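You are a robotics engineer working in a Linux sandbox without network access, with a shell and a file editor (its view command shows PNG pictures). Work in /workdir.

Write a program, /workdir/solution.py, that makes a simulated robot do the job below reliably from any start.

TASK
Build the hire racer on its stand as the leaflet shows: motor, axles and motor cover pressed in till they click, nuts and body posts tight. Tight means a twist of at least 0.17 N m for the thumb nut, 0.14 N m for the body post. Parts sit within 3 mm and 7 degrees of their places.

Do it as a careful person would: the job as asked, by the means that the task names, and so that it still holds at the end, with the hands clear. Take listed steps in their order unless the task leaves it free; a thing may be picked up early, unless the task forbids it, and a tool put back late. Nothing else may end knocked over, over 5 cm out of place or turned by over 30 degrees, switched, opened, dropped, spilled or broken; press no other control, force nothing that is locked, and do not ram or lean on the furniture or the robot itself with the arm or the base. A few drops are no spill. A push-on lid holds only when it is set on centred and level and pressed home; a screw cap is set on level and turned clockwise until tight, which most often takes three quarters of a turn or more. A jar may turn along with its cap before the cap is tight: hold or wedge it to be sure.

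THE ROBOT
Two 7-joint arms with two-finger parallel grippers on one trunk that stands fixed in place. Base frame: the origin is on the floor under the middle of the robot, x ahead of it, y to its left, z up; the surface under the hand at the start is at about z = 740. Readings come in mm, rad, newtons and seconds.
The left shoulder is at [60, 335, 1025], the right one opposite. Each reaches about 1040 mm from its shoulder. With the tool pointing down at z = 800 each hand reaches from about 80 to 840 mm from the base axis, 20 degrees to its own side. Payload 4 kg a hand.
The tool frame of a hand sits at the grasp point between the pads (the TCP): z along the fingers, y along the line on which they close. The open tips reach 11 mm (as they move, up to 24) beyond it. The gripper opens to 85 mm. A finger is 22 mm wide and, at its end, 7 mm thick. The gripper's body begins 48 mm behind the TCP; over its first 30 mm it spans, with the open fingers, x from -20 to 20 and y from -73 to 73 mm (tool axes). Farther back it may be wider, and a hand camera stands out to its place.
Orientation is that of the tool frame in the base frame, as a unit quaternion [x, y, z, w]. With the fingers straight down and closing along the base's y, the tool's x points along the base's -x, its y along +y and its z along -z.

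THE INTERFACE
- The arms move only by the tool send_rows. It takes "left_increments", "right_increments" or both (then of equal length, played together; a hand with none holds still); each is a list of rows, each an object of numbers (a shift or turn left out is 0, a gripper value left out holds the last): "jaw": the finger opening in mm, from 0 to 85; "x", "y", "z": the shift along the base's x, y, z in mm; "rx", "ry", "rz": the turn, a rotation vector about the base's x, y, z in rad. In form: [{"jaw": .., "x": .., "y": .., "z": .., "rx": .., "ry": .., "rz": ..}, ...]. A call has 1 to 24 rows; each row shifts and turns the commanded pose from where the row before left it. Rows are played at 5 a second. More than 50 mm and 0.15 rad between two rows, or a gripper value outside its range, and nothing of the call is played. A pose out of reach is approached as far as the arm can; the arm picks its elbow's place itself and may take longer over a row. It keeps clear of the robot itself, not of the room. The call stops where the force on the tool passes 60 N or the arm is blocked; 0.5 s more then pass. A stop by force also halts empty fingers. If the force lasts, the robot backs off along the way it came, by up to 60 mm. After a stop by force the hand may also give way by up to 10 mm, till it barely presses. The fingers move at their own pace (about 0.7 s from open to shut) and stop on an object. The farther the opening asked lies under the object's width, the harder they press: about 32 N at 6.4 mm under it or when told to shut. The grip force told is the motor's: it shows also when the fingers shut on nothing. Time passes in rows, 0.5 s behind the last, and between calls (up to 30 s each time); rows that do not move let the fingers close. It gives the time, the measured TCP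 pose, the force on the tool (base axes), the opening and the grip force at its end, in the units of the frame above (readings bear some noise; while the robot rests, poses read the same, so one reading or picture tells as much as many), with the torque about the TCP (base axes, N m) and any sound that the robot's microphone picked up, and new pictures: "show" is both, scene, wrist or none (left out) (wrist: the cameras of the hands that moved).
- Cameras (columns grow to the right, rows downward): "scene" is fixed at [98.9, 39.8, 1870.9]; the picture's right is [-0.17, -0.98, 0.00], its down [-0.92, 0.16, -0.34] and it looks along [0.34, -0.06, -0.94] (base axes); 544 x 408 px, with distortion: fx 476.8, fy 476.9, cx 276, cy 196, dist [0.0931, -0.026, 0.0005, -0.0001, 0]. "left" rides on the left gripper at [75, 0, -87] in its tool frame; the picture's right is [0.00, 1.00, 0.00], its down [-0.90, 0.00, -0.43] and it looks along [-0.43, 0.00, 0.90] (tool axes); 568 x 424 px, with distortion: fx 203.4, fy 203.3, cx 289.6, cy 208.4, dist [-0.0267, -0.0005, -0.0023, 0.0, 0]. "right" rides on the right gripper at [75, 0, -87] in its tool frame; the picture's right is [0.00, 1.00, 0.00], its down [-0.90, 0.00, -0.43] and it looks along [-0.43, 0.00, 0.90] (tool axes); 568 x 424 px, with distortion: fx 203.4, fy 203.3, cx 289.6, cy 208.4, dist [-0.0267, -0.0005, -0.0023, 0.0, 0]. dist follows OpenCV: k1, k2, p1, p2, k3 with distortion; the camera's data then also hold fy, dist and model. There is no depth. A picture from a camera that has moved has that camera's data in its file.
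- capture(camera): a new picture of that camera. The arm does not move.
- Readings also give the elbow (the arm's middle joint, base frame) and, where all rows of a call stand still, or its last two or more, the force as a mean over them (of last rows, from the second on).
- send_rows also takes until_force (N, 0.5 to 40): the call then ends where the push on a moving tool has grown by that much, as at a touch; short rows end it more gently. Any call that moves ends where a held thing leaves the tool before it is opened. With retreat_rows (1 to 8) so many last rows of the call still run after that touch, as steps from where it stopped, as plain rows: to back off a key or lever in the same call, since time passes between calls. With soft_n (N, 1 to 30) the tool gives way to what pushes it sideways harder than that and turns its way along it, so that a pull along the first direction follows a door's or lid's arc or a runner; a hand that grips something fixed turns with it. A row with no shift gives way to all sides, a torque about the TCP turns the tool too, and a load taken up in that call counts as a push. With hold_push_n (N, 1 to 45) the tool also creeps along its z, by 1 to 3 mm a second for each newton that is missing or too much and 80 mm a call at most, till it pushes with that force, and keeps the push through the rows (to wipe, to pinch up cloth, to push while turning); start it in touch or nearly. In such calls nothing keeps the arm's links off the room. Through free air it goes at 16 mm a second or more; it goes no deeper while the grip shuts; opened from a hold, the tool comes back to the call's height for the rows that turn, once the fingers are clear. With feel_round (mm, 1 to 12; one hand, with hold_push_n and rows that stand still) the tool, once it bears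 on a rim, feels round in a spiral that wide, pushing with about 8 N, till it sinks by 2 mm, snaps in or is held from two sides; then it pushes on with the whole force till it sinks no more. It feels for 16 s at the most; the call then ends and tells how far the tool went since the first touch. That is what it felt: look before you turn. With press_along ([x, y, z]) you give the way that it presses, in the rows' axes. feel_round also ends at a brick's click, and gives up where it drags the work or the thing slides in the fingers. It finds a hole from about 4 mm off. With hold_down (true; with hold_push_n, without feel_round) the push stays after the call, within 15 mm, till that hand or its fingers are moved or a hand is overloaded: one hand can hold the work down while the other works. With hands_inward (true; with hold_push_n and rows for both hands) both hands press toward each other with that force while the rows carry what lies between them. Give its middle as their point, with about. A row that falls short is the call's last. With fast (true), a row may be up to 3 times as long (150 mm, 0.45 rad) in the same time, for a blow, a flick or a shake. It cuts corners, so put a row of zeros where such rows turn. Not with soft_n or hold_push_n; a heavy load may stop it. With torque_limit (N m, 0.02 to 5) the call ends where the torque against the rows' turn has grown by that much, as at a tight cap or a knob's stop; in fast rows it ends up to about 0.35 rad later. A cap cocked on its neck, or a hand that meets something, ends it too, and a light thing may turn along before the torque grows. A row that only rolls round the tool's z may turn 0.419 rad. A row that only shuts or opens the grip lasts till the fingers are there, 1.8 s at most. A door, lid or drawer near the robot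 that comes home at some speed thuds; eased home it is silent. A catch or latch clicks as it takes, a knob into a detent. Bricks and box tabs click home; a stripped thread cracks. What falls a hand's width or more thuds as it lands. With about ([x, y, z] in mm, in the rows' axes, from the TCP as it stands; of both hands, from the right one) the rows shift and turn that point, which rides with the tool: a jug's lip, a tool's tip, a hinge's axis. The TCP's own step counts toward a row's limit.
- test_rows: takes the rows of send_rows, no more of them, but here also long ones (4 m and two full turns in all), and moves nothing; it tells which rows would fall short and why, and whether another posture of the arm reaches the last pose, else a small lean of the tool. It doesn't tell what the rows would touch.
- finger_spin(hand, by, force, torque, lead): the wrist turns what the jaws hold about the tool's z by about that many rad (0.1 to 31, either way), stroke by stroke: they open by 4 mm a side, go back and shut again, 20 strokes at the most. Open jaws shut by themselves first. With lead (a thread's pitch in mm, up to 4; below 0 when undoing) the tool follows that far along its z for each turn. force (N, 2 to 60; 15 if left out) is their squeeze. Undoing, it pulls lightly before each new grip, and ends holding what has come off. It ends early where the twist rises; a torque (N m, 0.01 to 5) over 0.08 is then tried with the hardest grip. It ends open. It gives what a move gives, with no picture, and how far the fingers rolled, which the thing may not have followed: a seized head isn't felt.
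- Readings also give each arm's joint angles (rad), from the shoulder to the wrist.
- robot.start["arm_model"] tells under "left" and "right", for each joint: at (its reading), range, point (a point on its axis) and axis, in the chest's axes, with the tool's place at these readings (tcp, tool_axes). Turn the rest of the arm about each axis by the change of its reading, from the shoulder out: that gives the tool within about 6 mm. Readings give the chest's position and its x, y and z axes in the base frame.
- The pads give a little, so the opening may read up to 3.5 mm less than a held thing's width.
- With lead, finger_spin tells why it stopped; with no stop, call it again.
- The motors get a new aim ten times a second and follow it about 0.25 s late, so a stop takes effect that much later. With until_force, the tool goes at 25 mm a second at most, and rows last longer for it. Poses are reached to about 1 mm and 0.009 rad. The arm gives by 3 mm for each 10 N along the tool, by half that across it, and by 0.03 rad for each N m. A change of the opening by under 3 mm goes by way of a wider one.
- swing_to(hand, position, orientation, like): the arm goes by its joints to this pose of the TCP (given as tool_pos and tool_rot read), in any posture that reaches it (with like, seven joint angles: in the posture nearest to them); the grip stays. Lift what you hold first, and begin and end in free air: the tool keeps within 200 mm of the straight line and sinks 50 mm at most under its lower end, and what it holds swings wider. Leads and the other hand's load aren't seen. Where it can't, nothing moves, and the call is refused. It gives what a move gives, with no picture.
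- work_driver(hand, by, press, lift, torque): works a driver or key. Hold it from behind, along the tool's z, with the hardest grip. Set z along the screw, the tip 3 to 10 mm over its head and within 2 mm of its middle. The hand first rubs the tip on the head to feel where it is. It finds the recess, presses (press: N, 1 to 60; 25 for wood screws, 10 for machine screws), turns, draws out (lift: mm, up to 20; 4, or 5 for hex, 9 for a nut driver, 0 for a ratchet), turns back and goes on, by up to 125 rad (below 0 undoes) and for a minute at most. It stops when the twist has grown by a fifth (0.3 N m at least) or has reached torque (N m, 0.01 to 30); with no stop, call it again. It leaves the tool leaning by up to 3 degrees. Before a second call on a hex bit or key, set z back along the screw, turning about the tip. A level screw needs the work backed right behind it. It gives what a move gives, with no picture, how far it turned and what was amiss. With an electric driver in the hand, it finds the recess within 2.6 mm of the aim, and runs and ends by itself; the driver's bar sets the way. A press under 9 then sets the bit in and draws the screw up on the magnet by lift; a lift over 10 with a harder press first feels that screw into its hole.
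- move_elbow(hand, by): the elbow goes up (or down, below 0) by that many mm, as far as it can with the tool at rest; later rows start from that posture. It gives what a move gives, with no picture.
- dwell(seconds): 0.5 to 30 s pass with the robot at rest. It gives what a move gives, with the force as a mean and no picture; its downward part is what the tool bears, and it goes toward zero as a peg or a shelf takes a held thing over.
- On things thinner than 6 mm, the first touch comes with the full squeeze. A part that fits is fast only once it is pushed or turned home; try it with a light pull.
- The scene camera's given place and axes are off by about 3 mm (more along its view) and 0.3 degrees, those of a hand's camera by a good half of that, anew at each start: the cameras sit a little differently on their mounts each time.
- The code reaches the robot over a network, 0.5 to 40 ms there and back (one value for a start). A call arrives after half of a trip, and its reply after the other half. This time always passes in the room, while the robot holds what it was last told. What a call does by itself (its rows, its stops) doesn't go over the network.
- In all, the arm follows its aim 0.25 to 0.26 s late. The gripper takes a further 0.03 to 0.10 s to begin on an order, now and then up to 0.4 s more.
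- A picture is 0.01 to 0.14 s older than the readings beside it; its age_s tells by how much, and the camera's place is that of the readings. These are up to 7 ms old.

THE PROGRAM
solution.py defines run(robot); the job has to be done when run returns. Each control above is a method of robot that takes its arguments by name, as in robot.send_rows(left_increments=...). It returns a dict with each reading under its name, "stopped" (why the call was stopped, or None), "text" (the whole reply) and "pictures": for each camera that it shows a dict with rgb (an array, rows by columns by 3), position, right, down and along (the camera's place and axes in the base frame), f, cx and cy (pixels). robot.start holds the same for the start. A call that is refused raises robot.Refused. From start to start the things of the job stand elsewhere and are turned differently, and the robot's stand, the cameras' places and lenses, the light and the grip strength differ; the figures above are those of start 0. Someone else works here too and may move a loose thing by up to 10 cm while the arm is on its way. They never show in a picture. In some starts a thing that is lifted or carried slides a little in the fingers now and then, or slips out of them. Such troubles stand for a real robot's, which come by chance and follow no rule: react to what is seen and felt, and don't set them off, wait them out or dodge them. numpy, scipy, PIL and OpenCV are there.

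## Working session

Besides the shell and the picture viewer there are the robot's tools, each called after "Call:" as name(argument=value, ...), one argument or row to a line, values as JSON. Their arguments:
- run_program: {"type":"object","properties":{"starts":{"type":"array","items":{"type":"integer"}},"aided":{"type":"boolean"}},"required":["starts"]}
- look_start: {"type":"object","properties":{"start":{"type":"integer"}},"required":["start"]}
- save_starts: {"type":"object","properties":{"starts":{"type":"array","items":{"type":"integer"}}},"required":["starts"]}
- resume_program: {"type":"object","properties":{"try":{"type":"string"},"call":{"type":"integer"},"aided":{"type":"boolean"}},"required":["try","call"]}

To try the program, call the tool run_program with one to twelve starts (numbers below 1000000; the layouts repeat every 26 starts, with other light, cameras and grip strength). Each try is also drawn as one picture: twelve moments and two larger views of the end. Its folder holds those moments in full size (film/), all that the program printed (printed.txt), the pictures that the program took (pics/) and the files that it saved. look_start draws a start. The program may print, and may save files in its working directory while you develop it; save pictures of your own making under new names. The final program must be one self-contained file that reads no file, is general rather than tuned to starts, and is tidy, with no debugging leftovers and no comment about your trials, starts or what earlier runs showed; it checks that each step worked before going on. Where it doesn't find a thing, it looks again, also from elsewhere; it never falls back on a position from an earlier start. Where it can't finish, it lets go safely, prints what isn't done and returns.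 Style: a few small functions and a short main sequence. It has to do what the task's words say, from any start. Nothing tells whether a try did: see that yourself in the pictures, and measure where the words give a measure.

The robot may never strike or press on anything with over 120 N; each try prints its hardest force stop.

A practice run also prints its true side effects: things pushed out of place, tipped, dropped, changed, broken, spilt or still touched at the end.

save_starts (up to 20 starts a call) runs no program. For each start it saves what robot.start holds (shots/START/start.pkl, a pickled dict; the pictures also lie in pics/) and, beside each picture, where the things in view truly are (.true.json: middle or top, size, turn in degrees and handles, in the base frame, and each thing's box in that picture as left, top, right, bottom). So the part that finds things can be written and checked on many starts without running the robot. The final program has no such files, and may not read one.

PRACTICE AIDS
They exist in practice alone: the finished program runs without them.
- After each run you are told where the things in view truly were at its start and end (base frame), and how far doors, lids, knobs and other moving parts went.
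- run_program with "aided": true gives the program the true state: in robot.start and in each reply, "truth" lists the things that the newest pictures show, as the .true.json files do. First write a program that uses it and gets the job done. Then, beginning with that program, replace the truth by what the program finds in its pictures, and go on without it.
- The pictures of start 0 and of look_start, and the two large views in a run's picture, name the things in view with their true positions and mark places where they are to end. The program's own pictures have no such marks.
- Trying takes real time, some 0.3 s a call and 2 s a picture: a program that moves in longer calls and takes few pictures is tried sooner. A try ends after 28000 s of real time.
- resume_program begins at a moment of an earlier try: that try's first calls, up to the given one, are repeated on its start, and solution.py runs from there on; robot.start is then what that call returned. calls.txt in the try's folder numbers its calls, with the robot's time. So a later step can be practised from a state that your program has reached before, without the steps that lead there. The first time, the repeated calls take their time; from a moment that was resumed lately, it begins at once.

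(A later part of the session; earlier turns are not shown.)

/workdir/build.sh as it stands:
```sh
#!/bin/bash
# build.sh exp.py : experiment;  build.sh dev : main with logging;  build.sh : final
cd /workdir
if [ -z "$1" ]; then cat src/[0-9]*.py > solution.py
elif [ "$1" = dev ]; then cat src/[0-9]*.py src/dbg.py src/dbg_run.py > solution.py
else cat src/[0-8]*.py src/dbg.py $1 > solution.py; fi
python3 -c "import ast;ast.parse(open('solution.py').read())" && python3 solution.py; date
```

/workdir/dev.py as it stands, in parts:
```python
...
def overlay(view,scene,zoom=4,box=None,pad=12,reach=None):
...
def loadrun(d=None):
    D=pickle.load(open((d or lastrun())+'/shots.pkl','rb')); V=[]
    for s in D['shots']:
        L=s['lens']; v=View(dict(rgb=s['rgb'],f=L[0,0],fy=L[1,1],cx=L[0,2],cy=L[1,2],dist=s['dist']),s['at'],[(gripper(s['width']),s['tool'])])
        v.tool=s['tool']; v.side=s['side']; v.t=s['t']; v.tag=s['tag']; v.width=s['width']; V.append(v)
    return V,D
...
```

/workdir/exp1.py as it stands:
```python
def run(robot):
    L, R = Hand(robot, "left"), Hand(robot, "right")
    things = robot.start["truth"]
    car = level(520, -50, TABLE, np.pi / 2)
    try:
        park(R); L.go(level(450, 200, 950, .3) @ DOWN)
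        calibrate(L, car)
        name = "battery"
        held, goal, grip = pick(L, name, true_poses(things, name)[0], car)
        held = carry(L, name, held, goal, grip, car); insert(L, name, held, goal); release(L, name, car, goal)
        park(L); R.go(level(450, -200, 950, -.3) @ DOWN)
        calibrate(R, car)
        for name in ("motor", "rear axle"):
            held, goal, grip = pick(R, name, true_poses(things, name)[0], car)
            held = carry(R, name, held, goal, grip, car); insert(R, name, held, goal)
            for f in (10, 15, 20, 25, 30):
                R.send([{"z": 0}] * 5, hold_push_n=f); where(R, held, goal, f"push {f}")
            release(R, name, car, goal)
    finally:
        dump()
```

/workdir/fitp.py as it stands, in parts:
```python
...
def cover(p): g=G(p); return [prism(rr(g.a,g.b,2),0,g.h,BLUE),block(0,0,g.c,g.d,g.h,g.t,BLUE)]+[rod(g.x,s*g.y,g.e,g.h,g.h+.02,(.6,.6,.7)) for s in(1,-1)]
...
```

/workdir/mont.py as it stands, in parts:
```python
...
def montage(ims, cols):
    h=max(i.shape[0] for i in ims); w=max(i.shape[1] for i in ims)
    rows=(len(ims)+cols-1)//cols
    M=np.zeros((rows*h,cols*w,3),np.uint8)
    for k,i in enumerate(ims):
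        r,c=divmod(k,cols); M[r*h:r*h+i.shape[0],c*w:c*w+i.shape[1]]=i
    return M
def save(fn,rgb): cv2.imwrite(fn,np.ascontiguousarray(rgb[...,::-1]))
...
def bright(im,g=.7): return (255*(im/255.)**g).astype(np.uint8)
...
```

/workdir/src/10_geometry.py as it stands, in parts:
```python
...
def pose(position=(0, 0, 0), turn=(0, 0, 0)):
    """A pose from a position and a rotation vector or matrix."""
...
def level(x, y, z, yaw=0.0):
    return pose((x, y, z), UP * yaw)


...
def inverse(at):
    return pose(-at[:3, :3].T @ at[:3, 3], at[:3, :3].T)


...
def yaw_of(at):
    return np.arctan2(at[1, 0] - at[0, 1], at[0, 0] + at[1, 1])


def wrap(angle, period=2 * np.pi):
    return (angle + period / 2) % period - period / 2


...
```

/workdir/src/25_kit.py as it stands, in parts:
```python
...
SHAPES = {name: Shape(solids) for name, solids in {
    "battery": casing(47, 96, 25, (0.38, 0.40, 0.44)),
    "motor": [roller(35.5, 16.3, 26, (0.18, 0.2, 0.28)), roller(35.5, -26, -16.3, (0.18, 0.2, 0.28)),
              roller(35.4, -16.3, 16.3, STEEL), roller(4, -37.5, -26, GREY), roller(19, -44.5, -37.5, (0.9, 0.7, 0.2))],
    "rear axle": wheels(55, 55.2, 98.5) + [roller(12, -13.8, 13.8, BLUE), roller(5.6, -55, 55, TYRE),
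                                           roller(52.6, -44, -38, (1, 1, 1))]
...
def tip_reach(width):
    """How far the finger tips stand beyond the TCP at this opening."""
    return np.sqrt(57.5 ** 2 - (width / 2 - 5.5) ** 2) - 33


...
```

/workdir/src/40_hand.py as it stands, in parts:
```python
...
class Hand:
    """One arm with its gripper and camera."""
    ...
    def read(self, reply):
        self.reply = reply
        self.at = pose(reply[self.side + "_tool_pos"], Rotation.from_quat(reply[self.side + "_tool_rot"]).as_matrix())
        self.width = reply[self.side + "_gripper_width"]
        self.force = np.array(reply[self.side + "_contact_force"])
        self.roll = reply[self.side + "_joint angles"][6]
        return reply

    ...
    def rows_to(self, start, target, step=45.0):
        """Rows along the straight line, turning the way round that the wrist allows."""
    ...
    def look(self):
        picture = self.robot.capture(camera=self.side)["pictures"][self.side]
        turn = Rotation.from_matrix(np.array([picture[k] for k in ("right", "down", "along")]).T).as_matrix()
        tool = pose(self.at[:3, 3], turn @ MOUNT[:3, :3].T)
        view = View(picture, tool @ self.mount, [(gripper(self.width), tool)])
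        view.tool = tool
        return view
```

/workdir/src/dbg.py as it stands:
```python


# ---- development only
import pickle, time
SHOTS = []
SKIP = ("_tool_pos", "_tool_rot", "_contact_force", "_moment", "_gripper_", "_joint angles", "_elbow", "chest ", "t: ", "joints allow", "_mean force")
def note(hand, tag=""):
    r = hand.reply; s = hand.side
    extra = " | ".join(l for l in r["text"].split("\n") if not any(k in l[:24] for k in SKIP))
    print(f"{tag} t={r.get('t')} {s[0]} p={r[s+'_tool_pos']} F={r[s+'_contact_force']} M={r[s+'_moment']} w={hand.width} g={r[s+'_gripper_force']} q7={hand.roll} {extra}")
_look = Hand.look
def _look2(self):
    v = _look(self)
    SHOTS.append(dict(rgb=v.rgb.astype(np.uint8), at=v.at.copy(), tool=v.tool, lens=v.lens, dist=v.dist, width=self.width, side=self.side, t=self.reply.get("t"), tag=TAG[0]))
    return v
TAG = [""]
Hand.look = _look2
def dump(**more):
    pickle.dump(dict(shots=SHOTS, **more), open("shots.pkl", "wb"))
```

View /workdir/runs/008_start0/film.png

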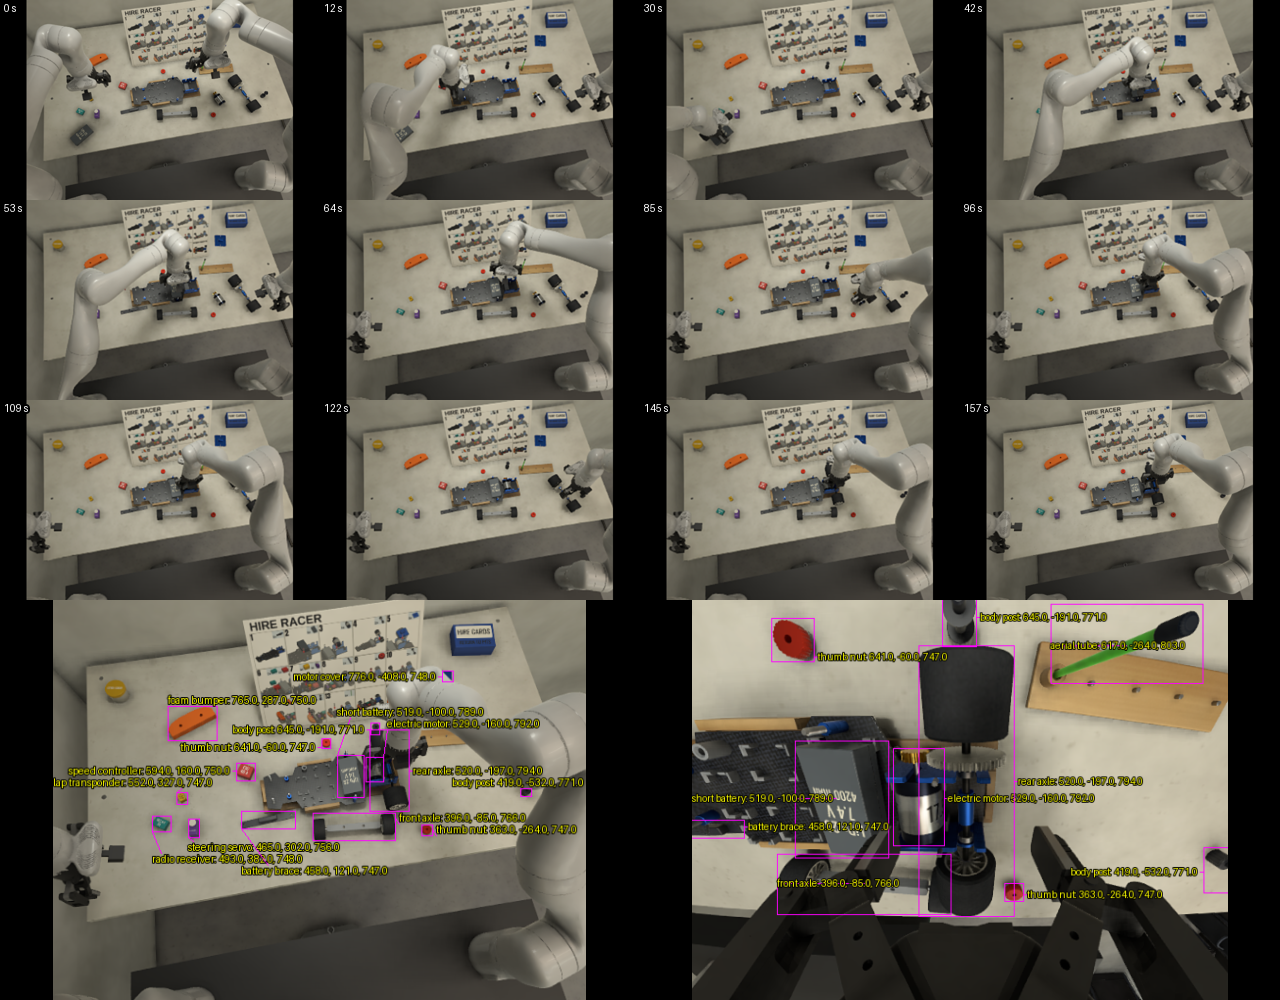

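```bash
cd /workdir && cat > t.py <<'E'
from dev import *
V,D=loadrun()
print([(i,v.tag,v.t) for i,v in enumerate(V)])
car=level(520,-50,740,np.pi/2)
g=level(0,0,10+tip_reach(47),-np.pi/2)@DOWN if 0 else None
DOWN = pose(turn=np.diag([-1.0, 1.0, -1.0]))
L=[]
for i,name,tip,w in ((5,'battery',10,47),(12,'motor',-9,35.5),(15,'rear axle',-6,12)):
    v=V[i]
    for y in (90,-90):
        a=v.tool@inverse(level(0,0,tip+tip_reach(w),np.radians(y))@DOWN)
        if abs(wrap(yaw_of(a)-np.pi/2))<1: break
    L.append(overlay(v,[(SHAPES[name],a)],2,(130,0,450,340)))
    L.append(overlay(v,[v.cover[0]],2,(130,0,450,340)))
save('v/a.png',montage(L[::2]+[bright(cv2.resize(V[6].rgb.astype(np.uint8)[:340,130:450],None,fx=2,fy=2))],2))
E
python3 t.py
```

```text
[(0, '', 8.2), (1, '', 11.6), (2, '', 15.3), (3, '', 18.9), (4, 'battery', 26.6), (5, 'battery', 42.6), (6, 'battery', 53.1), (7, 'battery', 64.4), (8, 'battery', 67.8), (9, 'battery', 71.6), (10, 'battery', 75.1), (11, 'motor', 81.9), (12, 'motor', 97.2), (13, 'motor', 117.3), (14, 'rear axle', 122.5), (15, 'rear axle', 135.6), (16, 'rear axle', 156.9)]
```

View /workdir/v/a.png

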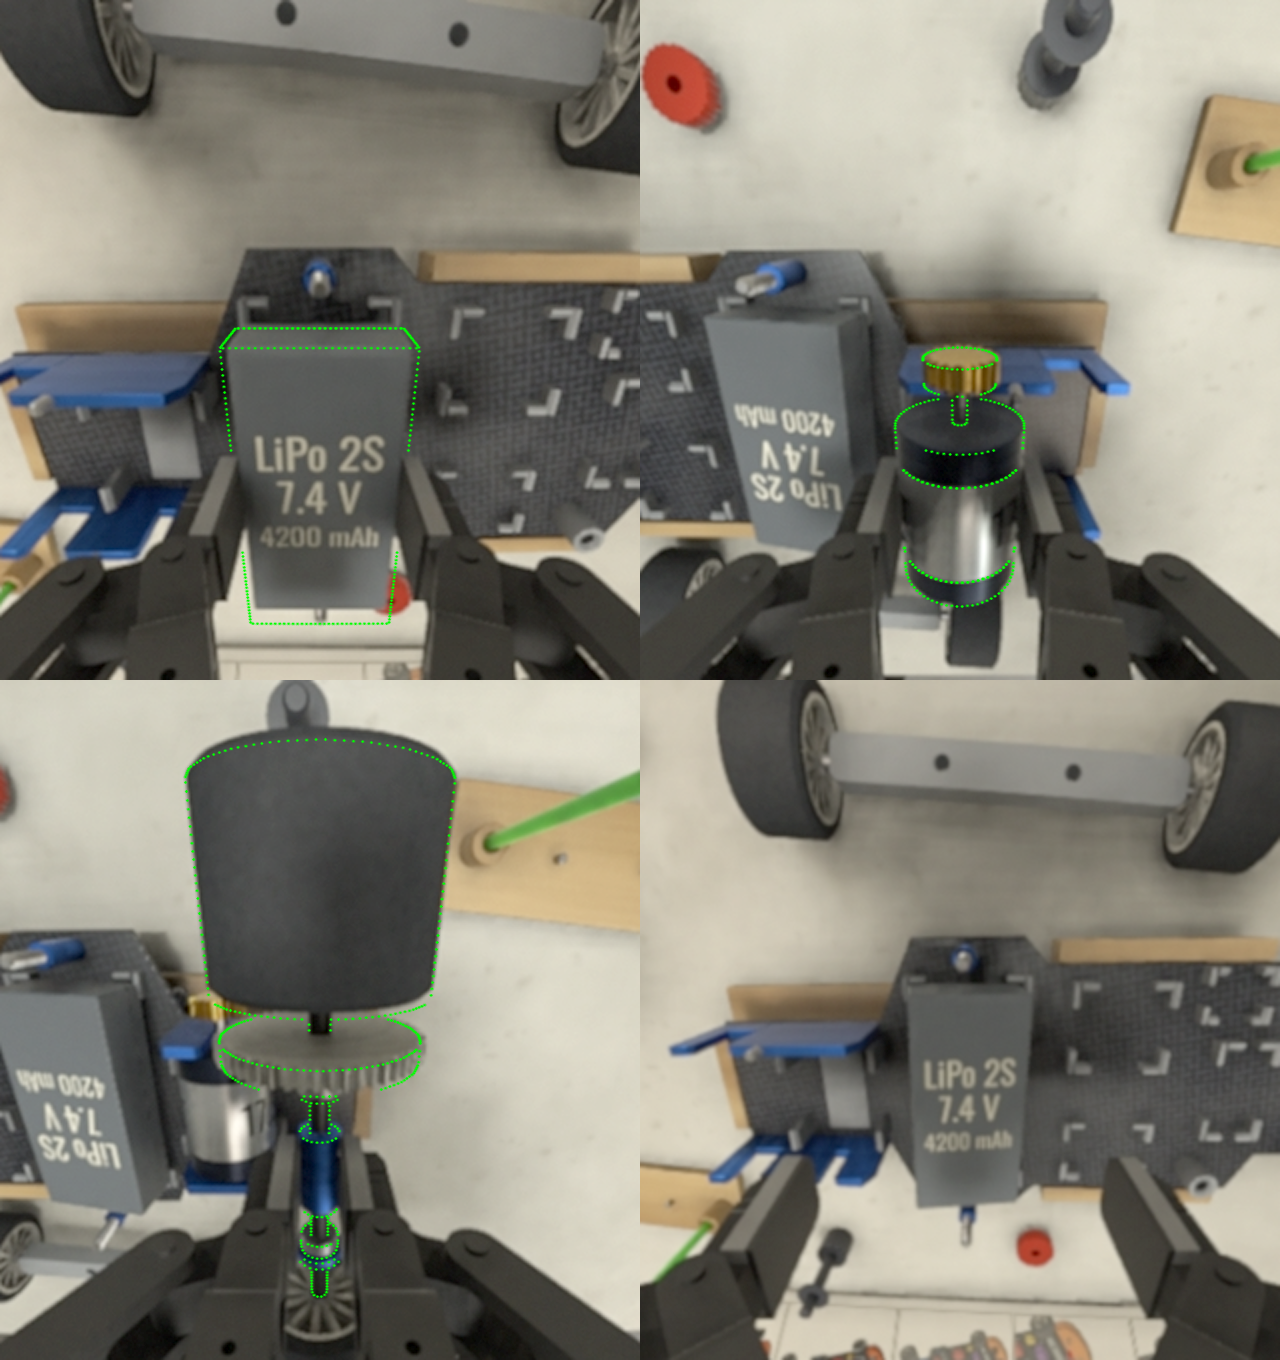

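```bash
cd /workdir
cat > exp.py <<'E'
def run(robot):
    hands = [Hand(robot, "left"), Hand(robot, "right")]
    for x, y in ((400, 150), (400, 420), (670, 420), (670, 150)):
        rows = [h.rows_to(h.at, level(x, y * h.sign, 1040, 0.1 * h.sign) @ DOWN) for h in hands]
        n = max(map(len, rows)) + 2
        rows = [r + [{"z": 0}] * (n - len(r)) for r in rows]
        reply = robot.send_rows(left_increments=rows[0], right_increments=rows[1])
        for h in hands:
            h.read(reply); note(h); h.look()
    dump()
E
./build.sh exp.py
```

```text
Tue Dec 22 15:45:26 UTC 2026
```

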